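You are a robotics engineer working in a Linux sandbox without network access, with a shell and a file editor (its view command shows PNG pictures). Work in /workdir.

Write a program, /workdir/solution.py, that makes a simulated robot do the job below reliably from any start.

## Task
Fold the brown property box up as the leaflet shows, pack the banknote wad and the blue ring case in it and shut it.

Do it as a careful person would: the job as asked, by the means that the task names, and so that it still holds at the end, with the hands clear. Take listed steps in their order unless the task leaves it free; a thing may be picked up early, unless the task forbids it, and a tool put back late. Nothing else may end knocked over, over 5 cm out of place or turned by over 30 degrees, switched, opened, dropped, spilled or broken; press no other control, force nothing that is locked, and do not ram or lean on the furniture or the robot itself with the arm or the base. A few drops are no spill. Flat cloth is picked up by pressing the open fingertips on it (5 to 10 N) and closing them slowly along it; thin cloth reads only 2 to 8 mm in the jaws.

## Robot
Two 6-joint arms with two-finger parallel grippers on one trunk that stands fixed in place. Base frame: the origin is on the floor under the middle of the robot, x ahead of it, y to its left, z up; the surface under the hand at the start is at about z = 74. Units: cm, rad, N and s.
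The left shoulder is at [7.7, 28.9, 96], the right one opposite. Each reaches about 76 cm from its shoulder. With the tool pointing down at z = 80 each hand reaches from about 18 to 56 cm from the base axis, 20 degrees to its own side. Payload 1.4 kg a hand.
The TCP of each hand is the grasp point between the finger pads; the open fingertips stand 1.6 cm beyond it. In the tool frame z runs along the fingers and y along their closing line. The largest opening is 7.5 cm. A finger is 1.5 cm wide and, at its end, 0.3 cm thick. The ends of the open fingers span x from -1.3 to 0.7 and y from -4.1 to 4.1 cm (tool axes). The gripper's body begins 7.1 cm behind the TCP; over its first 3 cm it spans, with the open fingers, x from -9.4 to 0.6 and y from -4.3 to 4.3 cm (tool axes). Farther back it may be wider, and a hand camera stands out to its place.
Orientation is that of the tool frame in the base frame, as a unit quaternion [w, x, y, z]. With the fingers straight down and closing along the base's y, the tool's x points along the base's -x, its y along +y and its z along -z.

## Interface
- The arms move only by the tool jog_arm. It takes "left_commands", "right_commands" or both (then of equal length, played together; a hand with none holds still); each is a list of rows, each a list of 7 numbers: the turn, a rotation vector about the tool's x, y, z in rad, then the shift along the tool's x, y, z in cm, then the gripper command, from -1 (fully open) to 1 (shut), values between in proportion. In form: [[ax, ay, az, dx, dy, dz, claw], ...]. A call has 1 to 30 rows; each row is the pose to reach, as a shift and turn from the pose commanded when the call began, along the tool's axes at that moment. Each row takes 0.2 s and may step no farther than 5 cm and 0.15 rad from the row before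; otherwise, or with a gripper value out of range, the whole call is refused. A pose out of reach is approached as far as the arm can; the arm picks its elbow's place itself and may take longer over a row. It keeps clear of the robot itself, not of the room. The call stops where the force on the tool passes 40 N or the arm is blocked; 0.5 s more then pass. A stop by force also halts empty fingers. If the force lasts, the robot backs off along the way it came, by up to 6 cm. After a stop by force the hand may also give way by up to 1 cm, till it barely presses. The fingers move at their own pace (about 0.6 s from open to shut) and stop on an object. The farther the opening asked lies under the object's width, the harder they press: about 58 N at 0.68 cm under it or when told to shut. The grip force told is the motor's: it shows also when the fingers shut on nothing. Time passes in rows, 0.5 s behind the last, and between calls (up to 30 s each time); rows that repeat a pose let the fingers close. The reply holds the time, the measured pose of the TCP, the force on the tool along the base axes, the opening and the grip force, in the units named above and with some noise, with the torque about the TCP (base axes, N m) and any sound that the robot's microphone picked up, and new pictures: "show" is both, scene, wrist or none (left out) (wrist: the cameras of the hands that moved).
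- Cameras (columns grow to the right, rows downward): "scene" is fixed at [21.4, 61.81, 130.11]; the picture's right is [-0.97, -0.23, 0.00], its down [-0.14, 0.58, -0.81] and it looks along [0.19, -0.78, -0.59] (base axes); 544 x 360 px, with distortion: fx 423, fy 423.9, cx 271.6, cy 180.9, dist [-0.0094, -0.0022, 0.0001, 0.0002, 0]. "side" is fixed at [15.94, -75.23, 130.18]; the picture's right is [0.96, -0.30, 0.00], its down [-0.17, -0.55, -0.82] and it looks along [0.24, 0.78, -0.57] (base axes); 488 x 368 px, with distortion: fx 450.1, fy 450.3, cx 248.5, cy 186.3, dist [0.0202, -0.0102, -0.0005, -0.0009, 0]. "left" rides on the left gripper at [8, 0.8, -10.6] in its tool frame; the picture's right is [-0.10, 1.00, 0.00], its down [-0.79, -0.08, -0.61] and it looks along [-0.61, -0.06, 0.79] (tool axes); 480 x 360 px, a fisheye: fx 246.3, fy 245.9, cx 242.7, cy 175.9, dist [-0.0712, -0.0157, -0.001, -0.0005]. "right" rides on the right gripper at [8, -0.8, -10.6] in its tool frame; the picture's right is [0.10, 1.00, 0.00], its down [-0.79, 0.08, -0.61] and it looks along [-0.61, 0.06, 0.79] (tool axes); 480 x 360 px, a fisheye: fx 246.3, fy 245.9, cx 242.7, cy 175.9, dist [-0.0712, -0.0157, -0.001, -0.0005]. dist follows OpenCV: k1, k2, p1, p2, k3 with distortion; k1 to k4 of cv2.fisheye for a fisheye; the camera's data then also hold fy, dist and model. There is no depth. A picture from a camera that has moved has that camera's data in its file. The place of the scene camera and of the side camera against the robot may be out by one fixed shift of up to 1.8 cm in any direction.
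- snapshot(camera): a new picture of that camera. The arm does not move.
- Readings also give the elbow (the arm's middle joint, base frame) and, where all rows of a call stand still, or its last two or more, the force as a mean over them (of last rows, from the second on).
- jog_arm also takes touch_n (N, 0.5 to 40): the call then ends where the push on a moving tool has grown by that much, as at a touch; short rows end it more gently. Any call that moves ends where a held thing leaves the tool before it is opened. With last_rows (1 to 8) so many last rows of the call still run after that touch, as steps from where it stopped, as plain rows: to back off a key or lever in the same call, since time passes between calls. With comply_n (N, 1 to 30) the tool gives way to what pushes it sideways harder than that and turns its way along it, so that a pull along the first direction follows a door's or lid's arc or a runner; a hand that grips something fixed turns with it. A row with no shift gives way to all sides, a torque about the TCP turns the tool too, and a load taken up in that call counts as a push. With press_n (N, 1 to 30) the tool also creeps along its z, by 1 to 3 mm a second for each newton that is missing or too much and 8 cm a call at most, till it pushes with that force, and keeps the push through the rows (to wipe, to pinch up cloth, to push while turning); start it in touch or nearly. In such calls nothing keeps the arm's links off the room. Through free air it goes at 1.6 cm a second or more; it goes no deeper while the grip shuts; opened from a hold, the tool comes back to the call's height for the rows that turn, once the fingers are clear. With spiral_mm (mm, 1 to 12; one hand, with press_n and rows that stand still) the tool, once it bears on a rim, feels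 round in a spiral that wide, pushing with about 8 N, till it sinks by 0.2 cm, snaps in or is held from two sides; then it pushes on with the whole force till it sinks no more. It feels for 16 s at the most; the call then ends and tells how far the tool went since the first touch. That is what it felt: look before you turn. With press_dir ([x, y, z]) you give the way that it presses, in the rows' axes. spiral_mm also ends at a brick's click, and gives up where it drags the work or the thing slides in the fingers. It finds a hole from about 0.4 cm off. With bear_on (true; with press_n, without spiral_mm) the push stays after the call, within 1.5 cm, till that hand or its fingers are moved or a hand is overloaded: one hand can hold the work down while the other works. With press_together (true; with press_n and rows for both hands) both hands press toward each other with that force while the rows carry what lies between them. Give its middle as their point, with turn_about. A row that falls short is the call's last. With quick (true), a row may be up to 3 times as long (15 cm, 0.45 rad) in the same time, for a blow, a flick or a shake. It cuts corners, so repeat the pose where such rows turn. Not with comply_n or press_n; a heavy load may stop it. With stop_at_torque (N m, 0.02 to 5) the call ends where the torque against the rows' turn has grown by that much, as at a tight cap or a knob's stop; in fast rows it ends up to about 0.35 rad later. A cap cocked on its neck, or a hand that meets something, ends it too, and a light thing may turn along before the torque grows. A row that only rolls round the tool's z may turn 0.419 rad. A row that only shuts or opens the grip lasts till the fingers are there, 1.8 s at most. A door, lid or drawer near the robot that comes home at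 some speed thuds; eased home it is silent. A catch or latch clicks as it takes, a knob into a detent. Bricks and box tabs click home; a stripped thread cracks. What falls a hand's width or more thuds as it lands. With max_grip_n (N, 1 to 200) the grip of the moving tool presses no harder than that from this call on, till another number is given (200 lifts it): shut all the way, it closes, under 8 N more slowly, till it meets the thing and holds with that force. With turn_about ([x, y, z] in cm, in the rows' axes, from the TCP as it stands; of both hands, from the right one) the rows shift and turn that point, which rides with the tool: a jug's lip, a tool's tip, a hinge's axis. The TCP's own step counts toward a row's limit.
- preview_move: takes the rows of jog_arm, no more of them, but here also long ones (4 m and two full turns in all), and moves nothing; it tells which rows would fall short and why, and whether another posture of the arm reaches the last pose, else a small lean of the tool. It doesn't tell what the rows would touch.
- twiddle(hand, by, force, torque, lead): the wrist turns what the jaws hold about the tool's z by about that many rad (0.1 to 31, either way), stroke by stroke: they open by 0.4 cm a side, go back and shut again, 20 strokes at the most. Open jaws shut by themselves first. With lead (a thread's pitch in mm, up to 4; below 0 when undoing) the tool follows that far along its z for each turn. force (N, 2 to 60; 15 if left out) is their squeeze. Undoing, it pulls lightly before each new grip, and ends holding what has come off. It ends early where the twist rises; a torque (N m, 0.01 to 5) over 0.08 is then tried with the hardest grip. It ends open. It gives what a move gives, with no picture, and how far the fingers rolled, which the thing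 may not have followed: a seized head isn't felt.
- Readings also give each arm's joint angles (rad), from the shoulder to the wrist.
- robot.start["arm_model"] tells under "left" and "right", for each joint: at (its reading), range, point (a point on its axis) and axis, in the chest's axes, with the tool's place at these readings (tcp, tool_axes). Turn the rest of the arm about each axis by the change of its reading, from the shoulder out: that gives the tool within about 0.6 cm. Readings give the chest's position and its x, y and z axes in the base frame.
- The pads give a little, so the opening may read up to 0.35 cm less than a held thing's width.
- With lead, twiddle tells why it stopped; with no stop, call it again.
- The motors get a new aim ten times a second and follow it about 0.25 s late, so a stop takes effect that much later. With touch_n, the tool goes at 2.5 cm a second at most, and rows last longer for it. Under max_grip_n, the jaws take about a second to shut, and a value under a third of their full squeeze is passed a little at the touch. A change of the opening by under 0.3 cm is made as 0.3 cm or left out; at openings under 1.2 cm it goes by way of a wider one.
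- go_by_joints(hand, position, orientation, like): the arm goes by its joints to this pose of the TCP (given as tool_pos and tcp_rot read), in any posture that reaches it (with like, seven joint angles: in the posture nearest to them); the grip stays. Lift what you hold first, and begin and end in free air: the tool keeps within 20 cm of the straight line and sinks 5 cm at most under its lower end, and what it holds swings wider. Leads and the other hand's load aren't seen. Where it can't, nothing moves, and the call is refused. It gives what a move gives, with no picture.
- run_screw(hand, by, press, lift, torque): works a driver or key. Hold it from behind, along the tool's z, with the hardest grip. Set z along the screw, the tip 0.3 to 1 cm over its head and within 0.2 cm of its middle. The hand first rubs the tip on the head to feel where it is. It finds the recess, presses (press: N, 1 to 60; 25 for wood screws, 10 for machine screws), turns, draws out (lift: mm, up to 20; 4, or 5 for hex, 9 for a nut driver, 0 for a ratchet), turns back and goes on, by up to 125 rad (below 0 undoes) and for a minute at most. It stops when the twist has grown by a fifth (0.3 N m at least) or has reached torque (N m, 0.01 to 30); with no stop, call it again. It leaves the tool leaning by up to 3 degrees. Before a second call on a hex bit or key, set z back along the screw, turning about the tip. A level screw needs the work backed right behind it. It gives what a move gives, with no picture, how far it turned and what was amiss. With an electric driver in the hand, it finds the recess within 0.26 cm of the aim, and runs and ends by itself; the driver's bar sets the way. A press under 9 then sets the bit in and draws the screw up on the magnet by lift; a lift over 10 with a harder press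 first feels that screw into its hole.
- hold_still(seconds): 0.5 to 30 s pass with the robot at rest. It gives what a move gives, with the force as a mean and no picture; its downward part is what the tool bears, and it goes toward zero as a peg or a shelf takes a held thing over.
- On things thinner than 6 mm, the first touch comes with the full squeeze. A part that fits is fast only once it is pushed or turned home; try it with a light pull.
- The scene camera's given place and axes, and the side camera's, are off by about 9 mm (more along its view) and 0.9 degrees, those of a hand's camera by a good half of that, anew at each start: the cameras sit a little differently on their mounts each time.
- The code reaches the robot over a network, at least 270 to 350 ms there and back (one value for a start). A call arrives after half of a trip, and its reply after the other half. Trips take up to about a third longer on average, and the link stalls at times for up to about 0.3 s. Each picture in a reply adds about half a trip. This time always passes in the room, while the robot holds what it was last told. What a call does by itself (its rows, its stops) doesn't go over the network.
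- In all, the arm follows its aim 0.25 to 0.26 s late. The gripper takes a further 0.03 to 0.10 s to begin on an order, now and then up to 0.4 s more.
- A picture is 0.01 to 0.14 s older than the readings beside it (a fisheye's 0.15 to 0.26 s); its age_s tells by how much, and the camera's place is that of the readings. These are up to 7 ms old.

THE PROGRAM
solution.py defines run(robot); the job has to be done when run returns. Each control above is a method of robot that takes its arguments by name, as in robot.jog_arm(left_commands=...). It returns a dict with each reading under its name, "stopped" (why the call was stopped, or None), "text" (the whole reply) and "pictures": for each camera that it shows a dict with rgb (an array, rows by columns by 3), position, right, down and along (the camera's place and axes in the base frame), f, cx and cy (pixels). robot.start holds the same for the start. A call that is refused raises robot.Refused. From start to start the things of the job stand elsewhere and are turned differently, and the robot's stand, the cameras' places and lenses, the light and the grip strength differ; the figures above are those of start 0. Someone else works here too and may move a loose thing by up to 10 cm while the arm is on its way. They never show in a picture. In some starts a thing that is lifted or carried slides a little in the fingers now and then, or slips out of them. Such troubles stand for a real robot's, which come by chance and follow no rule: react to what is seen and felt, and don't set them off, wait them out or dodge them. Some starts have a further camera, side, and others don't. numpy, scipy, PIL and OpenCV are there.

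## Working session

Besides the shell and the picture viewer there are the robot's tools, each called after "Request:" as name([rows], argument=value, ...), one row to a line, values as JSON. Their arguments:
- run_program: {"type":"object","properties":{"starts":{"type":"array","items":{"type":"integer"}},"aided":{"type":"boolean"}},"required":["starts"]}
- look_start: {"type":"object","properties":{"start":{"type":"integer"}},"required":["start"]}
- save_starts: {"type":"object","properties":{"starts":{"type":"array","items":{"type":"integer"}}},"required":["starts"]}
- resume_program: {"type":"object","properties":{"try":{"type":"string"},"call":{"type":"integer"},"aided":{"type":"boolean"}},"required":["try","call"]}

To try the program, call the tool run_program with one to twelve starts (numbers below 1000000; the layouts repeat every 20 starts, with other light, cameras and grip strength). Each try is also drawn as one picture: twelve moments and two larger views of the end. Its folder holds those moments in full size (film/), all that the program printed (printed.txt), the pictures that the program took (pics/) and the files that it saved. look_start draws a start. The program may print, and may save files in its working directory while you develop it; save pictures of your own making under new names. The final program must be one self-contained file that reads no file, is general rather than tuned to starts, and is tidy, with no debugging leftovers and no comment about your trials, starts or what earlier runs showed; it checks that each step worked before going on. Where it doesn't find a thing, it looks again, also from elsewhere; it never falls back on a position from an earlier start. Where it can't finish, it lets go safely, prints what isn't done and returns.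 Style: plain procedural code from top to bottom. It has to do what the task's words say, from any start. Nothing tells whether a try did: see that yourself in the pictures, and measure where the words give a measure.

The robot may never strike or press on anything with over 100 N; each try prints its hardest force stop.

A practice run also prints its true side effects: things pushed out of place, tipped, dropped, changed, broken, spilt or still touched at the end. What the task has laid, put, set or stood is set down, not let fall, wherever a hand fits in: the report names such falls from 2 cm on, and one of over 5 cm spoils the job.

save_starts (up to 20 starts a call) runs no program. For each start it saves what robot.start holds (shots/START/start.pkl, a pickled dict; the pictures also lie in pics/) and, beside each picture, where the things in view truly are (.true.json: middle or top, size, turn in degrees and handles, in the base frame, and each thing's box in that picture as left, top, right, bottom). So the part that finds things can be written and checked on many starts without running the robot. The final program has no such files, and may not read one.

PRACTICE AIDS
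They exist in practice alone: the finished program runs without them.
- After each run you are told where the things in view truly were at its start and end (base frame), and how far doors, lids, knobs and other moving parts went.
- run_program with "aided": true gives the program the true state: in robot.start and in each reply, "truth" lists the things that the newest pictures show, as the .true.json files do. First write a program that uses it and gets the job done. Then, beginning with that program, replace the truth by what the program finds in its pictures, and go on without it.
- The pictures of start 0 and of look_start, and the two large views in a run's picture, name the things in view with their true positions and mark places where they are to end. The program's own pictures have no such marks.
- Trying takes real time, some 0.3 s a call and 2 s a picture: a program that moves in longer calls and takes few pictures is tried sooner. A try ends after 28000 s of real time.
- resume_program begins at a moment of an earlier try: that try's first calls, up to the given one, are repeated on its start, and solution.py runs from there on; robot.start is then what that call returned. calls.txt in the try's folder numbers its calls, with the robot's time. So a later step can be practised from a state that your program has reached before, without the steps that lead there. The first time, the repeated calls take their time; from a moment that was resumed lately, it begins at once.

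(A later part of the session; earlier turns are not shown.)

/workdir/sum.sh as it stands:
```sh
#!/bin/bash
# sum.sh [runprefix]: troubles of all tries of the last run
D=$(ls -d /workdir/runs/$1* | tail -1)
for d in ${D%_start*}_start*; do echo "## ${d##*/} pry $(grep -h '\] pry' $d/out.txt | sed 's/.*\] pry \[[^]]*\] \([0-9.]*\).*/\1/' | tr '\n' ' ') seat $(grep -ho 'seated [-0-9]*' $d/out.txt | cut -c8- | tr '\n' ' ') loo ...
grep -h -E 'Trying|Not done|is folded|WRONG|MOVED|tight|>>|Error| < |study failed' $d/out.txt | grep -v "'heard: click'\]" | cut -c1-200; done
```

Request:
run_program(starts=[22,115,116,118,204,206,213,217,219,207], aided=true)

```text
start 22: the program ran to its end; ended at 1089 s after 485 calls; force stops 0; side effects: none; picture: runs/076_start22/film.png
truly, at the start (base frame, cm): brown property box middle [42.1, -11.2, 74.1], turned -115.0 degrees; banknote wad middle [58.1, 13.2, 74.9], turned 170.0 degrees; brown property box inside top [42.5, -11.4, 74.2], turned -115.0 degrees; blue ring case middle [55.9, -44.2, 75.2], turned 71.0 degrees; brown property box right inner wall middle [35.2, -26.2, 74.1], turned to -0.0 degrees (shut 90.0, open 0.0); brown property box right wall top middle [36.3, -23.8, 74.1], turned to -0.0 degrees (shut 90.0, open 0.0); brown property box right outer wall middle [37.5, -21.3, 74.1], turned to -0.0 degrees (shut 90.0, open 0.0); brown property box right back ear middle [44.3, -23.7, 74.1], turned to 0.0 degrees (shut 90.0, open 0.0)
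truly, at the end (base frame, cm): brown property box left wall top middle [38.6, 12.2, 79.1], turned to 89.7 degrees (shut 90.0, open 0.0); brown property box left outer wall middle [38.6, 12.4, 76.6], turned to 89.5 degrees (shut 90.0, open 0.0); brown property box left lid wing middle [38.8, 11.1, 77.1], turned to 103.3 degrees (shut 90.0, open 0.0); brown property box lid middle [40.5, 4.0, 78.9], turned to 91.3 degrees (shut 90.0, open 0.0); brown property box front wall middle [35.7, 2.9, 76.6], turned to 89.3 degrees (shut 90.0, open 0.0); brown property box tuck flap middle [35.9, 2.9, 76.5], turned to 88.2 degrees (shut 90.0, open 0.0); brown property box right wall top middle [42.4, -4.1, 79.1], turned to 86.8 degrees (shut 90.0, open 0.0); brown property box right outer wall middle [42.5, -4.4, 76.6], turned to 89.5 degrees (shut 90.0, open 0.0); brown property box right inner wall middle [42.3, -3.9, 76.7], turned to 92.4 degrees (shut 90.0, open 0.0); brown property box back wall middle [45.2, 5.1, 76.6], turned to 91.2 degrees (shut 90.0, open 0.0)
truly, parts that move: brown property box right inner wall turns from 90 (shut) to 0 (open) degrees: -0 at the start, -0 to 124 on the way, 92.4 at the end; brown property box right wall top turns from 90 (shut) to 0 (open) degrees: -0 at the start, -0.3 to 88.7 on the way, 86.8 at the end; brown property box right outer wall turns from 90 (shut) to 0 (open) degrees: -0 at the start, -0 to 90.6 on the way, 89.5 at the end; brown property box right back ear turns from 90 (shut) to 0 (open) degrees: 0 at the start, -12.7 to 163.9 on the way, 89.4 at the end; brown property box right front ear turns from 90 (shut) to 0 (open) degrees: -0 at the start, -0 to 166.8 on the way, 89.4 at the end; brown property box front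 wall turns from 90 (shut) to 0 (open) degrees: 0 at the start, 0 to 89.5 on the way, 89.3 at the end; brown property box back wall turns from 90 (shut) to 0 (open) degrees: -0 at the start, -0 to 147.9 on the way, 91.2 at the end; brown property box left front ear turns from 90 (shut) to 0 (open) degrees: -0 at the start, -0 to 170 on the way, 89.4 at the end

start 115: the program ran to its end; ended at 1394 s after 584 calls; force stops 1, the hardest at 40 N; side effects: none; picture: runs/076_start115/film.png
truly, at the start (base frame, cm): brown property box middle [31.6, -12.9, 74.1], turned -61.0 degrees; banknote wad middle [37.9, 12.3, 74.9], turned 8.0 degrees; brown property box inside top [31.9, -12.7, 74.2], turned -61.0 degrees; blue ring case middle [36.9, -39.9, 75.2], turned 98.0 degrees; brown property box right inner wall middle [39.5, -27.4, 74.1], turned to -0.0 degrees (shut 90.0, open 0.0); brown property box right front ear middle [30.3, -25.5, 74.1], turned to -0.0 degrees (shut 90.0, open 0.0); brown property box right wall top middle [38.2, -25.1, 74.1], turned to -0.0 degrees (shut 90.0, open 0.0); brown property box right outer wall middle [36.9, -22.7, 74.1], turned to -0.0 degrees (shut 90.0, open 0.0); brown property box right back ear middle [42.9, -18.6, 74.1], turned to 0.0 degrees (shut 90.0, open 0.0); brown property box front wall middle [25.2, -16.4, 74.1], turned to 0.0 degrees (shut 90.0, open 0.0); brown property box right lid wing middle [49.1, -14.3, 74.1], turned to 0.0 degrees (shut 90.0, open 0.0); brown property box back wall middle [38.1, -9.4, 74.1], turned to -0.0 degrees (shut 90.0, open 0.0); brown property box lid middle [44.4, -5.9, 74.1], turned to -0.0 degrees (shut 90.0, open 0.0); brown property box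 left front ear middle [20.3, -7.2, 74.1], turned to -0.0 degrees (shut 90.0, open 0.0); property box leaflet middle [66.3, -16.0, 87.3], turned -81.0 degrees; brown property box left outer wall middle [26.3, -3.2, 74.1], turned to -0.0 degrees (shut 90.0, open 0.0)
truly, at the end (base frame, cm): brown property box left wall top middle [40.0, 11.8, 79.1], turned to 94.9 degrees (shut 90.0, open 0.0); brown property box left outer wall middle [39.9, 12.0, 76.6], turned to 89.5 degrees (shut 90.0, open 0.0); brown property box left inner wall middle [40.1, 11.5, 76.6], turned to 84.2 degrees (shut 90.0, open 0.0); brown property box left lid wing middle [40.2, 10.8, 77.1], turned to 103.3 degrees (shut 90.0, open 0.0); brown property box lid middle [41.8, 3.6, 78.9], turned to 91.5 degrees (shut 90.0, open 0.0); brown property box front wall middle [37.1, 2.6, 76.6], turned to 89.3 degrees (shut 90.0, open 0.0); brown property box tuck flap middle [37.3, 2.6, 76.5], turned to 88.0 degrees (shut 90.0, open 0.0); brown property box right wall top middle [43.7, -4.5, 79.1], turned to 85.9 degrees (shut 90.0, open 0.0); brown property box right outer wall middle [43.7, -4.8, 76.6], turned to 89.5 degrees (shut 90.0, open 0.0); brown property box back wall middle [46.5, 4.7, 76.6], turned to 91.0 degrees (shut 90.0, open 0.0); brown property box right inner wall middle [43.6, -4.3, 76.7], turned to 93.3 degrees (shut 90.0, open 0.0); property box leaflet middle [66.3, -16.0, 87.3], turned -81.0 degrees
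truly, parts that move: brown property box right inner wall turns from 90 (shut) to 0 (open) degrees: -0 at the start, -0 to 121.8 on the way, 93.3 at the end; brown property box right front ear turns from 90 (shut) to 0 (open) degrees: -0 at the start, -0 to 169 on the way, 89.4 at the end; brown property box right wall top turns from 90 (shut) to 0 (open) degrees: -0 at the start, -0.3 to 87.7 on the way, 85.9 at the end; brown property box right outer wall turns from 90 (shut) to 0 (open) degrees: -0 at the start, -0.1 to 90.6 on the way, 89.5 at the end; brown property box right back ear turns from 90 (shut) to 0 (open) degrees: 0 at the start, -14.2 to 170 on the way, 89.4 at the end; brown property box front wall turns from 90 (shut) to 0 (open) degrees: 0 at the start, 0 to 89.5 on the way, 89.3 at the end; brown property box right lid wing turns from 90 (shut) to 0 (open) degrees: 0 at the start, -0.2 to 172 on the way, 103.3 at the end; brown property box back wall turns from 90 (shut) to 0 (open) degrees: -0 at the start, -0.1 to 148.6 on the way, 91 at the end

start 116: the program ran to its end; ended at 1669 s after 596 calls; force stops 1, the hardest at 40 N; side effects: none; picture: runs/076_start116/film.png
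truly, at the start (base frame, cm): brown property box middle [49.6, -8.9, 74.1], turned -58.0 degrees; banknote wad middle [58.0, 23.6, 74.9], turned 155.0 degrees; brown property box inside top [50.0, -8.7, 74.2], turned -58.0 degrees; blue ring case middle [58.9, -32.4, 75.2], turned 85.0 degrees; brown property box right front ear middle [49.1, -21.5, 74.1], turned to -0.0 degrees (shut 90.0, open 0.0)
truly, at the end (base frame, cm): brown property box middle [51.5, -5.1, 74.1], turned -95.0 degrees; banknote wad middle [52.9, -1.7, 75.1], turned 86.0 degrees; brown property box inside top [51.9, -5.1, 74.2], turned -95.0 degrees; blue ring case middle [52.9, -8.8, 75.4], turned 82.0 degrees; brown property box right lid wing middle [52.7, -14.8, 83.2], turned to -1.0 degrees (shut 90.0, open 0.0); brown property box right wall top middle [50.8, -13.4, 79.1], turned to 92.5 degrees (shut 90.0, open 0.0); brown property box right outer wall middle [50.7, -13.6, 76.6], turned to 89.5 degrees (shut 90.0, open 0.0); brown property box right inner wall middle [50.8, -13.1, 76.6], turned to 86.7 degrees (shut 90.0, open 0.0); brown property box tuck flap middle [49.7, -4.9, 88.7], turned to 1.5 degrees (shut 90.0, open 0.0); brown property box front wall middle [46.7, -4.6, 76.6], turned to 89.7 degrees (shut 90.0, open 0.0); brown property box lid middle [53.6, -5.2, 83.0], turned to 33.7 degrees (shut 90.0, open 0.0); brown property box left wall top middle [52.2, 3.3, 79.1], turned to 93.8 degrees (shut 90.0, open 0.0); brown property box left lid wing middle [52.7, 2.2, 82.1], turned to 103.2 degrees (shut 90.0, open 0.0); brown property box left outer wall middle [52.3, 3.5, 76.6], turned to 89.5 degrees (shut 90.0, open 0.0); brown property box left inner wall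 middle [52.2, 3.0, 76.6], turned to 85.4 degrees (shut 90.0, open 0.0); brown property box back wall middle [56.3, -5.5, 76.6], turned to 90.6 degrees (shut 90.0, open 0.0)
truly, parts that move: brown property box right front ear turns from 90 (shut) to 0 (open) degrees: -0 at the start, -0 to 171.9 on the way, 89.4 at the end; brown property box front wall turns from 90 (shut) to 0 (open) degrees: 0 at the start, 0 to 89.7 on the way, 89.7 at the end; brown property box left front ear turns from 90 (shut) to 0 (open) degrees: -0 at the start, -0 to 168.6 on the way, 89.4 at the end; brown property box left inner wall turns from 90 (shut) to 0 (open) degrees: -0 at the start, -0 to 108.8 on the way, 85.4 at the end; brown property box left wall top turns from 90 (shut) to 0 (open) degrees: -0 at the start, -0 to 103.2 on the way, 93.8 at the end; brown property box left outer wall turns from 90 (shut) to 0 (open) degrees: -0 at the start, -0 to 90.6 on the way, 89.5 at the end; brown property box left back ear turns from 90 (shut) to 0 (open) degrees: 0 at the start, -11.4 to 172 on the way, 89.4 at the end; brown property box right outer wall turns from 90 (shut) to 0 (open) degrees: -0 at the start, -0.1 to 90.6 on the way, 89.5 at the end

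start 118: the program ran to its end; ended at 1410 s after 608 calls; force stops 1, the hardest at 40 N; side effects: none; picture: runs/076_start118/film.png
truly, at the start (base frame, cm): brown property box middle [33.1, -3.2, 74.1], turned -58.0 degrees; banknote wad middle [46.9, 32.8, 74.9], turned -123.0 degrees; brown property box inside top [33.5, -3.0, 74.2], turned -58.0 degrees; blue ring case middle [42.0, -26.6, 75.2], turned 114.0 degrees; brown property box left wall top middle [25.8, 8.5, 74.1], turned to -0.0 degrees (shut 90.0, open 0.0); brown property box left inner wall middle [24.4, 10.8, 74.1], turned to -0.0 degrees (shut 90.0, open 0.0); brown property box left outer wall middle [27.2, 6.2, 74.1], turned to -0.0 degrees (shut 90.0, open 0.0); brown property box left back ear middle [33.7, 9.4, 74.1], turned to 0.0 degrees (shut 90.0, open 0.0); brown property box left front ear middle [21.5, 1.8, 74.1], turned to -0.0 degrees (shut 90.0, open 0.0); brown property box right front ear middle [32.6, -15.8, 74.1], turned to -0.0 degrees (shut 90.0, open 0.0); brown property box front wall middle [26.9, -7.1, 74.1], turned to 0.0 degrees (shut 90.0, open 0.0); brown property box right outer wall middle [39.0, -12.6, 74.1], turned to -0.0 degrees (shut 90.0, open 0.0); brown property box right wall top middle [40.5, -14.9, 74.1], turned to -0.0 degrees (shut 90.0, open 0.0); brown property box left lid wing middle [40.5, 12.7, 74.1], turned to 0.0 degrees (shut 90.0, open 0.0); brown property box right inner wall middle [41.9, -17.2, 74.1], turned to -0.0 degrees (shut 90.0, open 0.0); brown property box back wall middle [39.4, 0.7, 74.1], turned to -0.0 degrees (shut 90.0, open 0.0)
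truly, at the end (base frame, cm): brown property box left wall top middle [38.8, 12.7, 79.1], turned to 92.7 degrees (shut 90.0, open 0.0); brown property box left outer wall middle [38.8, 13.0, 76.6], turned to 89.5 degrees (shut 90.0, open 0.0); brown property box left lid wing middle [39.0, 11.7, 77.1], turned to 103.3 degrees (shut 90.0, open 0.0); brown property box lid middle [40.7, 4.6, 78.9], turned to 91.2 degrees (shut 90.0, open 0.0); brown property box front wall middle [35.9, 3.5, 76.6], turned to 89.2 degrees (shut 90.0, open 0.0); brown property box tuck flap middle [36.1, 3.5, 76.5], turned to 88.3 degrees (shut 90.0, open 0.0); brown property box right wall top middle [42.5, -3.6, 79.1], turned to 85.8 degrees (shut 90.0, open 0.0); brown property box right outer wall middle [42.6, -3.8, 76.6], turned to 89.5 degrees (shut 90.0, open 0.0); brown property box right inner wall middle [42.5, -3.3, 76.7], turned to 93.4 degrees (shut 90.0, open 0.0)
truly, parts that move: brown property box left wall top turns from 90 (shut) to 0 (open) degrees: -0 at the start, -0 to 103.4 on the way, 92.7 at the end; brown property box left inner wall turns from 90 (shut) to 0 (open) degrees: -0 at the start, -0 to 112.4 on the way, 86.4 at the end; brown property box left outer wall turns from 90 (shut) to 0 (open) degrees: -0 at the start, -0 to 90.6 on the way, 89.5 at the end; brown property box left back ear turns from 90 (shut) to 0 (open) degrees: 0 at the start, -13.8 to 165.2 on the way, 89.9 at the end; brown property box left front ear turns from 90 (shut) to 0 (open) degrees: -0 at the start, -0 to 169.5 on the way, 89.4 at the end; brown property box right front ear turns from 90 (shut) to 0 (open) degrees: -0 at the start, -0 to 169.2 on the way, 89.4 at the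 end; brown property box front wall turns from 90 (shut) to 0 (open) degrees: 0 at the start, 0 to 89.5 on the way, 89.2 at the end; brown property box right outer wall turns from 90 (shut) to 0 (open) degrees: -0 at the start, -0 to 90.6 on the way, 89.5 at the end

start 204: the program ran to its end; ended at 1201 s after 512 calls; force stops 0; side effects: none; picture: runs/076_start204/film.png
truly, at the start (base frame, cm): brown property box middle [36.6, -11.7, 74.1], turned -53.0 degrees; banknote wad middle [47.5, 13.0, 74.9], turned -69.0 degrees; brown property box inside top [36.9, -11.5, 74.2], turned -53.0 degrees; blue ring case middle [45.3, -44.3, 75.2], turned 65.0 degrees; brown property box left lid wing middle [42.6, 4.8, 74.1], turned to 0.0 degrees (shut 90.0, open 0.0); brown property box right front ear middle [37.2, -24.4, 74.1], turned to -0.0 degrees (shut 90.0, open 0.0); brown property box left inner wall middle [26.6, 1.4, 74.1], turned to -0.0 degrees (shut 90.0, open 0.0); brown property box left back ear middle [36.0, 0.9, 74.1], turned to 0.0 degrees (shut 90.0, open 0.0); brown property box left wall top middle [28.2, -0.7, 74.1], turned to -0.0 degrees (shut 90.0, open 0.0)
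truly, at the end (base frame, cm): brown property box left wall top middle [39.1, 12.7, 79.1], turned to 90.7 degrees (shut 90.0, open 0.0); brown property box left outer wall middle [39.1, 12.9, 76.6], turned to 89.5 degrees (shut 90.0, open 0.0); brown property box left lid wing middle [39.4, 11.6, 77.1], turned to 103.3 degrees (shut 90.0, open 0.0); brown property box lid middle [41.3, 4.6, 78.9], turned to 91.3 degrees (shut 90.0, open 0.0); brown property box front wall middle [36.5, 3.3, 76.6], turned to 89.3 degrees (shut 90.0, open 0.0); brown property box tuck flap middle [36.7, 3.4, 76.5], turned to 88.2 degrees (shut 90.0, open 0.0); brown property box right wall top middle [43.4, -3.5, 79.1], turned to 85.4 degrees (shut 90.0, open 0.0); brown property box right outer wall middle [43.4, -3.8, 76.6], turned to 89.5 degrees (shut 90.0, open 0.0); brown property box back wall middle [45.9, 5.8, 76.6], turned to 91.2 degrees (shut 90.0, open 0.0); brown property box right inner wall middle [43.3, -3.3, 76.7], turned to 93.7 degrees (shut 90.0, open 0.0)
truly, parts that move: brown property box left lid wing turns from 90 (shut) to 0 (open) degrees: 0 at the start, -26.2 to 172 on the way, 103.3 at the end; brown property box right front ear turns from 90 (shut) to 0 (open) degrees: -0 at the start, -0 to 170.4 on the way, 89.4 at the end; brown property box left inner wall turns from 90 (shut) to 0 (open) degrees: -0 at the start, -0 to 108.5 on the way, 88.5 at the end; brown property box left back ear turns from 90 (shut) to 0 (open) degrees: 0 at the start, -12.9 to 167.9 on the way, 89.5 at the end; brown property box left wall top turns from 90 (shut) to 0 (open) degrees: -0 at the start, -0 to 103.7 on the way, 90.7 at the end; brown property box front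 wall turns from 90 (shut) to 0 (open) degrees: 0 at the start, 0 to 89.5 on the way, 89.3 at the end; brown property box left front ear turns from 90 (shut) to 0 (open) degrees: -0 at the start, -0 to 166.5 on the way, 89.4 at the end; brown property box right outer wall turns from 90 (shut) to 0 (open) degrees: -0 at the start, -0.1 to 90.6 on the way, 89.5 at the end

start 206: the program ran to its end; ended at 1192 s after 518 calls; force stops 0; side effects: none; picture: runs/076_start206/film.png
truly, at the start (base frame, cm): brown property box middle [31.5, -1.3, 74.1], turned -116.0 degrees; banknote wad middle [45.6, 31.2, 74.9], turned -92.0 degrees; brown property box inside top [31.8, -1.5, 74.2], turned -116.0 degrees; blue ring case middle [44.6, -25.9, 75.2], turned 112.0 degrees; brown property box right inner wall middle [24.2, -16.1, 74.1], turned to -0.0 degrees (shut 90.0, open 0.0); brown property box right wall top middle [25.4, -13.7, 74.1], turned to -0.0 degrees (shut 90.0, open 0.0); brown property box right lid wing middle [40.5, -16.4, 74.1], turned to 0.0 degrees (shut 90.0, open 0.0); brown property box right back ear middle [33.3, -13.8, 74.1], turned to 0.0 degrees (shut 90.0, open 0.0); brown property box right outer wall middle [26.6, -11.3, 74.1], turned to -0.0 degrees (shut 90.0, open 0.0); brown property box left inner wall middle [38.7, 13.5, 74.1], turned to -0.0 degrees (shut 90.0, open 0.0); brown property box left front ear middle [29.6, 11.2, 74.1], turned to -0.0 degrees (shut 90.0, open 0.0)
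truly, at the end (base frame, cm): brown property box left wall top middle [39.8, 13.2, 79.1], turned to 94.5 degrees (shut 90.0, open 0.0); brown property box left outer wall middle [39.7, 13.4, 76.6], turned to 89.5 degrees (shut 90.0, open 0.0); brown property box left inner wall middle [39.8, 12.9, 76.6], turned to 84.7 degrees (shut 90.0, open 0.0); brown property box left lid wing middle [39.9, 12.1, 77.1], turned to 103.3 degrees (shut 90.0, open 0.0); brown property box lid middle [41.3, 4.9, 78.9], turned to 91.2 degrees (shut 90.0, open 0.0); brown property box front wall middle [36.5, 4.0, 76.6], turned to 89.2 degrees (shut 90.0, open 0.0); brown property box tuck flap middle [36.7, 4.0, 76.5], turned to 88.3 degrees (shut 90.0, open 0.0); brown property box right wall top middle [42.9, -3.3, 79.1], turned to 86.7 degrees (shut 90.0, open 0.0); brown property box right outer wall middle [42.9, -3.5, 76.6], turned to 89.5 degrees (shut 90.0, open 0.0); brown property box right inner wall middle [42.8, -3.0, 76.7], turned to 92.4 degrees (shut 90.0, open 0.0); brown property box back wall middle [46.0, 5.8, 76.6], turned to 91.3 degrees (shut 90.0, open 0.0)
truly, parts that move: brown property box right inner wall turns from 90 (shut) to 0 (open) degrees: -0 at the start, -0 to 117.6 on the way, 92.4 at the end; brown property box right wall top turns from 90 (shut) to 0 (open) degrees: -0 at the start, -0.2 to 88.6 on the way, 86.7 at the end; brown property box right lid wing turns from 90 (shut) to 0 (open) degrees: 0 at the start, -25.6 to 172 on the way, 103.3 at the end; brown property box right back ear turns from 90 (shut) to 0 (open) degrees: 0 at the start, -13.3 to 164.1 on the way, 89.4 at the end; brown property box right outer wall turns from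 90 (shut) to 0 (open) degrees: -0 at the start, -0 to 90.6 on the way, 89.5 at the end; brown property box left inner wall turns from 90 (shut) to 0 (open) degrees: -0 at the start, -0.1 to 109.1 on the way, 84.7 at the end; brown property box left front ear turns from 90 (shut) to 0 (open) degrees: -0 at the start, -0 to 171.9 on the way, 89.4 at the end; brown property box left wall top turns from 90 (shut) to 0 (open) degrees: -0 at the start, -0 to 103.1 on the way, 94.5 at the end

start 213: the program ran to its end; ended at 1177 s after 523 calls; force stops 0; side effects: none; picture: runs/076_start213/film.png
truly, at the start (base frame, cm): brown property box middle [31.1, -2.1, 74.1], turned -105.0 degrees; banknote wad middle [44.8, 27.8, 74.9], turned 92.0 degrees; brown property box inside top [31.5, -2.2, 74.2], turned -105.0 degrees; blue ring case middle [43.9, -28.7, 75.2], turned 85.0 degrees; brown property box right outer wall middle [28.3, -12.8, 74.1], turned to -0.0 degrees (shut 90.0, open 0.0); brown property box right back ear middle [35.4, -14.0, 74.1], turned to 0.0 degrees (shut 90.0, open 0.0); brown property box right wall top middle [27.6, -15.5, 74.1], turned to -0.0 degrees (shut 90.0, open 0.0); brown property box right inner wall middle [26.9, -18.0, 74.1], turned to -0.0 degrees (shut 90.0, open 0.0); brown property box right front ear middle [21.5, -10.3, 74.1], turned to -0.0 degrees (shut 90.0, open 0.0); brown property box back wall middle [38.2, -3.9, 74.1], turned to -0.0 degrees (shut 90.0, open 0.0); brown property box right lid wing middle [42.9, -15.1, 74.1], turned to 0.0 degrees (shut 90.0, open 0.0); brown property box front wall middle [24.0, -0.2, 74.1], turned to 0.0 degrees (shut 90.0, open 0.0); brown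 property box lid middle [45.2, -5.8, 74.1], turned to -0.0 degrees (shut 90.0, open 0.0); brown property box left back ear middle [40.7, 6.2, 74.1], turned to 0.0 degrees (shut 90.0, open 0.0); brown property box left outer wall middle [33.9, 8.7, 74.1], turned to -0.0 degrees (shut 90.0, open 0.0); brown property box tuck flap middle [51.9, -7.5, 74.1], turned to -0.0 degrees (shut 90.0, open 0.0)
truly, at the end (base frame, cm): brown property box left wall top middle [39.6, 12.0, 79.1], turned to 90.0 degrees (shut 90.0, open 0.0); brown property box left outer wall middle [39.5, 12.2, 76.6], turned to 89.5 degrees (shut 90.0, open 0.0); brown property box left lid wing middle [39.8, 11.0, 77.1], turned to 103.3 degrees (shut 90.0, open 0.0); brown property box lid middle [41.6, 3.9, 78.9], turned to 91.1 degrees (shut 90.0, open 0.0); brown property box front wall middle [36.8, 2.7, 76.6], turned to 89.1 degrees (shut 90.0, open 0.0); brown property box tuck flap middle [37.0, 2.8, 76.5], turned to 88.4 degrees (shut 90.0, open 0.0); brown property box right wall top middle [43.5, -4.3, 79.1], turned to 86.2 degrees (shut 90.0, open 0.0); brown property box right outer wall middle [43.6, -4.5, 76.6], turned to 89.5 degrees (shut 90.0, open 0.0); brown property box back wall middle [46.2, 5.0, 76.6], turned to 91.4 degrees (shut 90.0, open 0.0); brown property box right inner wall middle [43.5, -4.0, 76.7], turned to 93.0 degrees (shut 90.0, open 0.0)
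truly, parts that move: brown property box right outer wall turns from 90 (shut) to 0 (open) degrees: -0 at the start, -0 to 90.6 on the way, 89.5 at the end; brown property box right back ear turns from 90 (shut) to 0 (open) degrees: 0 at the start, -14.4 to 172 on the way, 89.4 at the end; brown property box right wall top turns from 90 (shut) to 0 (open) degrees: -0 at the start, -0.3 to 88.4 on the way, 86.2 at the end; brown property box right inner wall turns from 90 (shut) to 0 (open) degrees: -0 at the start, -0 to 122.4 on the way, 93 at the end; brown property box right front ear turns from 90 (shut) to 0 (open) degrees: -0 at the start, -0 to 169.9 on the way, 89.4 at the end; brown property box back wall turns from 90 (shut) to 0 (open) degrees: -0 at the start, -0 to 148.6 on the way, 91.4 at the end; brown property box right lid wing turns from 90 (shut) to 0 (open) degrees: 0 at the start, -0.4 to 172 on the way, 103.3 at the end; brown property box front wall turns from 90 (shut) to 0 (open) degrees: 0 at the start, 0 to 89.5 on the way, 89.1 at the end

start 217: the program ran to its end; ended at 1408 s after 601 calls; force stops 0; side effects: none; picture: runs/076_start217/film.png
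truly, at the start (base frame, cm): brown property box middle [41.9, -18.0, 74.1], turned -112.0 degrees; banknote wad middle [52.8, 17.3, 74.9], turned -48.0 degrees; brown property box inside top [42.3, -18.2, 74.2], turned -112.0 degrees; blue ring case middle [55.4, -43.8, 75.2], turned 79.0 degrees; brown property box right inner wall middle [35.7, -33.3, 74.1], turned to -0.0 degrees (shut 90.0, open 0.0); brown property box right wall top middle [36.7, -30.8, 74.1], turned to -0.0 degrees (shut 90.0, open 0.0); brown property box right front ear middle [31.3, -24.9, 74.1], turned to -0.0 degrees (shut 90.0, open 0.0); brown property box right outer wall middle [37.7, -28.3, 74.1], turned to -0.0 degrees (shut 90.0, open 0.0); brown property box right back ear middle [44.6, -30.4, 74.1], turned to 0.0 degrees (shut 90.0, open 0.0)
truly, at the end (base frame, cm): brown property box left wall top middle [39.4, 12.9, 79.1], turned to 92.8 degrees (shut 90.0, open 0.0); brown property box left outer wall middle [39.4, 13.2, 76.6], turned to 89.5 degrees (shut 90.0, open 0.0); brown property box left inner wall middle [39.5, 12.7, 76.6], turned to 86.4 degrees (shut 90.0, open 0.0); brown property box left lid wing middle [39.7, 11.9, 77.1], turned to 103.3 degrees (shut 90.0, open 0.0); brown property box lid middle [41.5, 4.8, 78.9], turned to 91.5 degrees (shut 90.0, open 0.0); brown property box front wall middle [36.7, 3.6, 76.6], turned to 89.3 degrees (shut 90.0, open 0.0); brown property box tuck flap middle [36.9, 3.7, 76.5], turned to 88.0 degrees (shut 90.0, open 0.0); brown property box right wall top middle [43.4, -3.3, 79.1], turned to 84.5 degrees (shut 90.0, open 0.0); brown property box back wall middle [46.1, 5.9, 76.6], turned to 91.0 degrees (shut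 90.0, open 0.0); brown property box right outer wall middle [43.5, -3.6, 76.6], turned to 89.5 degrees (shut 90.0, open 0.0); brown property box right inner wall middle [43.3, -3.1, 76.7], turned to 94.6 degrees (shut 90.0, open 0.0)
truly, parts that move: brown property box right inner wall turns from 90 (shut) to 0 (open) degrees: -0 at the start, -0 to 124.4 on the way, 94.6 at the end; brown property box right wall top turns from 90 (shut) to 0 (open) degrees: -0 at the start, -0.3 to 87.3 on the way, 84.5 at the end; brown property box right front ear turns from 90 (shut) to 0 (open) degrees: -0 at the start, -0 to 167.8 on the way, 89.4 at the end; brown property box right outer wall turns from 90 (shut) to 0 (open) degrees: -0 at the start, -0 to 90.6 on the way, 89.5 at the end; brown property box right back ear turns from 90 (shut) to 0 (open) degrees: 0 at the start, -11.7 to 172 on the way, 89.4 at the end; brown property box front wall turns from 90 (shut) to 0 (open) degrees: 0 at the start, 0 to 89.5 on the way, 89.3 at the end; brown property box left front ear turns from 90 (shut) to 0 (open) degrees: -0 at the start, -0 to 170.7 on the way, 89.4 at the end; brown property box back wall turns from 90 (shut) to 0 (open) degrees: -0 at the start, -0 to 147.6 on the way, 91 at the end

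start 219: the program ran to its end; ended at 878 s after 378 calls; force stops 0; side effects: property box front is still touched; property box left inner is still touched; picture: runs/076_start219/film.png
truly, at the start (base frame, cm): brown property box middle [33.8, 8.6, 74.1], turned -126.0 degrees; banknote wad middle [46.7, 34.5, 74.9], turned -122.0 degrees; brown property box inside top [34.1, 8.4, 74.2], turned -126.0 degrees; blue ring case middle [39.9, -29.4, 75.2], turned 78.0 degrees; brown property box right back ear middle [33.4, -4.0, 74.1], turned to 0.0 degrees (shut 90.0, open 0.0); brown property box right lid wing middle [39.9, -7.8, 74.1], turned to 0.0 degrees (shut 90.0, open 0.0); brown property box right inner wall middle [24.0, -4.6, 74.1], turned to -0.0 degrees (shut 90.0, open 0.0); brown property box right wall top middle [25.6, -2.5, 74.1], turned to -0.0 degrees (shut 90.0, open 0.0); brown property box right outer wall middle [27.2, -0.3, 74.1], turned to -0.0 degrees (shut 90.0, open 0.0); brown property box left front ear middle [34.2, 21.3, 74.1], turned to -0.0 degrees (shut 90.0, open 0.0); brown property box left inner wall middle [43.6, 21.9, 74.1], turned to -0.0 degrees (shut 90.0, open 0.0); brown property box left wall top middle [42.0, 19.8, 74.1], turned to -0.0 degrees (shut 90.0, open 0.0); brown property box left outer wall middle [40.4, 17.6, 74.1], turned to -0.0 degrees (shut 90.0, open 0.0); brown property box back wall middle [39.7, 4.3, 74.1], turned to -0.0 degrees (shut 90.0, open 0.0); brown property box lid middle [45.5, 0.0, 74.1], turned to -0.0 degrees (shut 90.0, open 0.0); brown property box right front ear middle [21.8, 4.5, 74.1], turned to -0.0 degrees (shut 90.0, open 0.0)
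truly, at the end (base frame, cm): brown property box middle [37.3, -2.4, 74.1], turned -94.0 degrees; banknote wad middle [45.9, 38.7, 74.9], turned -91.0 degrees; brown property box inside top [37.7, -2.4, 74.2], turned -94.0 degrees; blue ring case middle [45.7, -40.3, 75.2], turned 90.0 degrees; brown property box front wall middle [32.4, -2.1, 76.6], turned to 90.6 degrees (shut 90.0, open 0.0); brown property box left front ear middle [33.6, 8.2, 76.4], turned to 12.4 degrees (shut 90.0, open 0.0); brown property box right inner wall middle [36.7, -10.5, 76.7], turned to 90.6 degrees (shut 90.0, open 0.0); brown property box right wall top middle [36.7, -10.8, 79.1], turned to 88.5 degrees (shut 90.0, open 0.0); brown property box right outer wall middle [36.7, -11.0, 76.6], turned to 89.4 degrees (shut 90.0, open 0.0); brown property box left inner wall middle [38.1, 10.4, 77.1], turned to 8.8 degrees (shut 90.0, open 0.0); brown property box left wall top middle [38.2, 11.1, 74.5], turned to 94.6 degrees (shut 90.0, open 0.0); brown property box left outer wall middle [38.0, 8.7, 74.2], turned to 2.3 degrees (shut 90.0, open 0.0); brown property box left back ear middle [40.7, 5.6, 76.5], turned to 92.9 degrees (shut 90.0, open 0.0); brown property box left lid wing middle [43.1, 6.8, 84.0], turned to 0.1 degrees (shut 90.0, open 0.0); brown property box back wall middle [42.2, -2.7, 76.6], turned to 88.1 degrees (shut 90.0, open 0.0); brown property box right lid wing middle [41.8, -12.3, 84.0], turned to 0.1 degrees (shut 90.0, open 0.0)
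truly, parts that move: brown property box right back ear turns from 90 (shut) to 0 (open) degrees: 0 at the start, -13.1 to 168.5 on the way, 89.4 at the end; brown property box right lid wing turns from 90 (shut) to 0 (open) degrees: 0 at the start, -12.4 to 1.6 on the way, 0.1 at the end; brown property box right inner wall turns from 90 (shut) to 0 (open) degrees: -0 at the start, -0 to 122 on the way, 90.6 at the end; brown property box right wall top turns from 90 (shut) to 0 (open) degrees: -0 at the start, -0.3 to 90.2 on the way, 88.5 at the end; brown property box right outer wall turns from 90 (shut) to 0 (open) degrees: -0 at the start, -0 to 90.6 on the way, 89.4 at the end; brown property box left front ear turns from 90 (shut) to 0 (open) degrees: -0 at the start, -18.8 to 171.4 on the way, 12.4 at the end; brown property box left inner wall turns from 90 (shut) to 0 (open) degrees: -0 at the start, -0 to 14.4 on the way, 8.8 at the end; brown property box left wall top turns from 90 (shut) to 0 (open) degrees: -0 at the start, -0 to 98.6 on the way, 94.6 at the end

start 207: the program ran to its end; ended at 1165 s after 516 calls; force stops 0; side effects: property box lid is still touched; property box right dust is still touched; picture: runs/076_start207/film.png
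truly, at the start (base frame, cm): brown property box middle [49.2, 9.6, 74.1], turned -112.0 degrees; banknote wad middle [53.9, 34.7, 74.9], turned 147.0 degrees; brown property box inside top [49.6, 9.5, 74.2], turned -112.0 degrees; blue ring case middle [56.7, -23.6, 75.2], turned 117.0 degrees; brown property box left front ear middle [46.6, 22.0, 74.1], turned to -0.0 degrees (shut 90.0, open 0.0)
truly, at the end (base frame, cm): brown property box middle [41.7, 3.3, 74.1], turned -76.0 degrees; banknote wad middle [41.4, 6.5, 75.1], turned 104.0 degrees; brown property box inside top [42.1, 3.4, 74.2], turned -76.0 degrees; blue ring case middle [43.1, 0.5, 75.4], turned 104.0 degrees; brown property box right lid wing middle [43.2, -2.4, 80.5], turned to 172.0 degrees (shut 90.0, open 0.0); brown property box right wall top middle [43.7, -4.8, 79.1], turned to 85.6 degrees (shut 90.0, open 0.0); brown property box right inner wall middle [43.6, -4.5, 76.7], turned to 93.6 degrees (shut 90.0, open 0.0); brown property box right outer wall middle [43.7, -5.0, 76.6], turned to 89.5 degrees (shut 90.0, open 0.0); brown property box lid middle [42.0, 3.4, 80.7], turned to 69.0 degrees (shut 90.0, open 0.0); brown property box tuck flap middle [37.4, 2.3, 80.1], turned to 102.5 degrees (shut 90.0, open 0.0); brown property box front wall middle [36.9, 2.2, 76.6], turned to 88.8 degrees (shut 90.0, open 0.0); brown property box back wall middle [46.4, 4.5, 76.6], turned to 91.3 degrees (shut 90.0, open 0.0); brown property box left lid wing middle [39.5, 10.3, 79.1], turned to 103.3 degrees (shut 90.0, open 0.0); brown property box left wall top middle [39.7, 11.5, 79.1], turned to 89.0 degrees (shut 90.0, open 0.0); brown property box left outer wall middle [39.7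, 11.7, 76.6], turned to 89.5 degrees (shut 90.0, open 0.0); property box leaflet middle [84.1, 6.8, 87.3], turned -82.0 degrees
truly, parts that move: brown property box left front ear turns from 90 (shut) to 0 (open) degrees: -0 at the start, -0 to 166.7 on the way, 89.4 at the end; brown property box front wall turns from 90 (shut) to 0 (open) degrees: 0 at the start, 0 to 89.5 on the way, 88.8 at the end; brown property box right inner wall turns from 90 (shut) to 0 (open) degrees: -0 at the start, -0 to 124.2 on the way, 93.6 at the end; brown property box right front ear turns from 90 (shut) to 0 (open) degrees: -0 at the start, -0 to 171.1 on the way, 89.4 at the end; brown property box right wall top turns from 90 (shut) to 0 (open) degrees: -0 at the start, -0.2 to 87.6 on the way, 85.6 at the end; brown property box left outer wall turns from 90 (shut) to 0 (open) degrees: -0 at the start, -0 to 90.6 on the way, 89.5 at the end; brown property box left wall top turns from 90 (shut) to 0 (open) degrees: -0 at the start, -0 to 103.4 on the way, 89 at the end; brown property box right outer wall turns from 90 (shut) to 0 (open) degrees: -0 at the start, -0.9 to 90.6 on the way, 89.5 at the end
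```

```bash
cd /workdir; ./sum.sh | sed 's/; the commanded pose.*//' | uniq | head -70
```

```text
## 076_start115 pry 15 12 22 27  seat -19 -19 -19 -19 -19 0  looks 33 minq 0.82
Trying to roll the right wall in: the right wall did not click home.
[383] see q0.88 front=88~1 back=83~1 LFE=108~2 RO=89~1 RT=85~10 RI=104~10 RFE=84~1 RBE=85~1 RW=4~2 err [0.2  0.08 0.13] LFE+16 WRONG
[417] >> ['stopped in row 2 (right hand): the force on the tool passed its limit at 40 N (the readings are from after the stop)
Trying to roll the right wall in: a move was cut short.
[417] play:338 < go:362 < seat_tab:1736 < roll_side:1754
[433] see q0.91 front=88~0 back=89~1 LFE=93~1 RO=85~1 RT=133~8 RI=51~8 RFE=87~1 RBE=88~1 RW=2~2 err [ 0.16 -0.    0.46] RT+47 RI-42 WRONG
The box is folded, packed and shut.
## 076_start116 pry 32  seat -19 -19 -19 -19 -19 0  looks 44 minq 0.42
Trying to roll the right wall in: the right wall did not click home.
[401] >> ['stopped in row 7 (right hand): the force on the tool passed its limit at 40 N (the readings are from after the stop)
[495] see q0.61 lid=8~1 err [ 1.38 -0.06  0.63] floor-20 front+7 lid-17 LI+6 WRONG
[497] see q0.60 lid=11~1 err [ 1.36 -0.12  2.4 ] floor-20 lid-15 LI+7 WRONG
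[499] see q0.55 lid=12~1 err [ 1.43 -0.05  2.46] floor-22 lid-17 LI+7 WRONG
Trying to shut the lid: the box was lost from view.
[499] see_box:1002 < fold_wings:1812 < close_box:1881
[521] see q0.64 back=83~1 err [ 1.54 -0.09 -0.17] floor-14 back-7 WRONG
[541] see q0.45 lid=17~1 err [ 5.43 -0.16  4.33] floor-77 front-8 back-9 lid-58 LI+7 RI+6 RW+9 WRONG
[543] see q0.43 lid=14~2 err [11.05  0.83 15.25] floor-78 front-9 back-9 lid-62 LI+6 RI+8 RW+10 WRONG
[545] see q0.42 lid=6~3 err [9.07 9.75 0.67] floor-79 front-10 back-10 lid-71 RW+11 WRONG
Trying to shut the lid: the box was lost from view.
[545] see_box:1002 < fold_wings:1812 < close_box:1881
Trying to shut the lid: the box was lost from view.
[571] see_box:1002 < hold_lid:1598 < fold_wings:1808 < close_box:1881
[579] see q0.72 lid=76~1 tuck=67~2 LW=115~2 RW=44~2 err [ 1.46  0.08 -1.05] floor-24 front-15 lid+50 tuck+67 LI+7 LW+12 RW+45 WRONG
[589] see q0.50 lid=71~1 tuck=115~1 err [-3.97  2.09 -6.29] front-17 lid+37 tuck+113 LI+7 RO-8 RI+8 RW+105 WRONG
[593] see q0.75 lid=88~1 tuck=86~1 err [-0.07  0.05  1.24] front-17 lid+54 tuck+85 LI+7 RI+7 RW+103 WRONG
The box is folded, packed and shut.
## 076_start118 pry 22 37  seat -19 -19 -19 -19 -19 -19 -19 -14  looks 33 minq 0.77
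Trying to roll the right wall in: the right wall did not click home.
[358] see q0.88 front=88~1 back=81~1 LFE=93~2 RO=52~1 RT=46~8 RI=68~8 RFE=110~3 RBE=116~2 RW=2~2 err [0.17 0.09 0.01] RFE+20 WRONG
Trying to roll the right wall in: the right wall did not click home.
[417] see q0.90 front=80~1 back=83~1 LFE=93~1 RO=89~1 RT=79~9 RI=108~9 RFE=76~1 RBE=74~1 RW=-1~2 err [0.08 0.04 0.34] RFE-14 RBE-16 WRONG
[474] >> ['stopped in row 7 (right hand): the force on the tool passed its limit at 40 N (the readings are from after the stop)
The box is folded, packed and shut.
## 076_start204 pry 32  seat -19 -19 -19 -14 0  looks 29 minq 0.84
Trying to roll the right wall in: the right wall did not click home.
[329] see q0.84 front=87~1 back=84~1 LFE=108~2 RO=89~1 RT=84~10 RI=104~10 RFE=96~1 RBE=76~1 RW=1~2 err [ 0.08 -0.01 -0.55] LFE+17 RFE+7 WRONG
The box is folded, packed and shut.
## 076_start206 pry 22 22  seat -19 -19 -14 0  looks 30 minq 0.71
[349] see q0.86 back=88~1 RW=16~2 err [ 0.19  0.16 -0.6 ] RW+16 WRONG
The box is folded, packed and shut.
## 076_start207 pry 37  seat -19 -19 -19 -19 -19 -14  looks 28 minq 0.79
Trying to roll the right wall in: the right wall did not click home.
Trying to shut the lid: the right hand cannot reach [42. -8. 82.].
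[514] commands:287 < play:311 < go:362 < let_go:1200 < shut_lid:1862 < close_box:1883
Trying to shut the lid: the right hand cannot reach [42. -8. 82.].
[515] commands:287 < play:311 < go:362 < let_go:1200 < clear_hands:1938 < recover:1949
Trying to shut the lid: the right hand cannot reach [42. -8. 82.].
[516] commands:287 < play:311 < go:362 < let_go:1200 < clear_hands:1938 < recover:1949
Trying to shut the lid: the right hand cannot reach [42. -8. 82.].
[516] commands:287 < play:311 < go:362 < let_go:1200 < clear_hands:1938 < recover:1949
Trying to shut the lid: the right hand cannot reach [42. -8. 82.].
[516] commands:287 < play:311 < go:362 < let_go:1200 < clear_hands:1938 < recover:1949
Not done: shut the lid.
Trying to clear the hands: the right hand cannot reach [42. -8. 82.].
## 076_start213 pry 37  seat -19 -19 0  looks 28 minq 0.84
Trying to shut the lid: the card jammed.
[437] follow:1181 < clamp_wing:1780 < fold_wings:1809 < close_box:1881
The box is folded, packed and shut.
## 076_start217 pry 18 18  seat -19 -19 -19 -19 -19 -19 -19 -19 -14 0  looks 34 minq 0.69
[13] BLANK MOVED [ 41.75 -18.51 -22.2 ] [ 39.42 -19.05 -22.29]
[16] BLANK MOVED [ 39.42 -19.05 -22.29] [ 41.64 -18.04 -22.  ]
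Trying to roll the right wall in: the right wall did not click home.
[401] see q0.90 front=80~0 back=82~1 LFE=95~1 RO=84~1 RT=126~9 RI=57~9 RFE=89~1 RBE=88~1 RW=2~2 err [ 0.19 -0.06  0.47] RT+51 RI-47 WRONG
The box is folded, packed and shut.
## 076_start219 pry 37  seat -19 -19 -19  looks 20 minq 0.83
[305] >> ['stopped in row 1 (right hand): the held thing left the tool
[327] >> ['right hand out of reach, approached as far as the arm can: row 1 (row 1: the arm would meet the other arm; short by 0.9 cm and 0.017 rad)']
Trying to roll the right wall in: a move was cut short.
```

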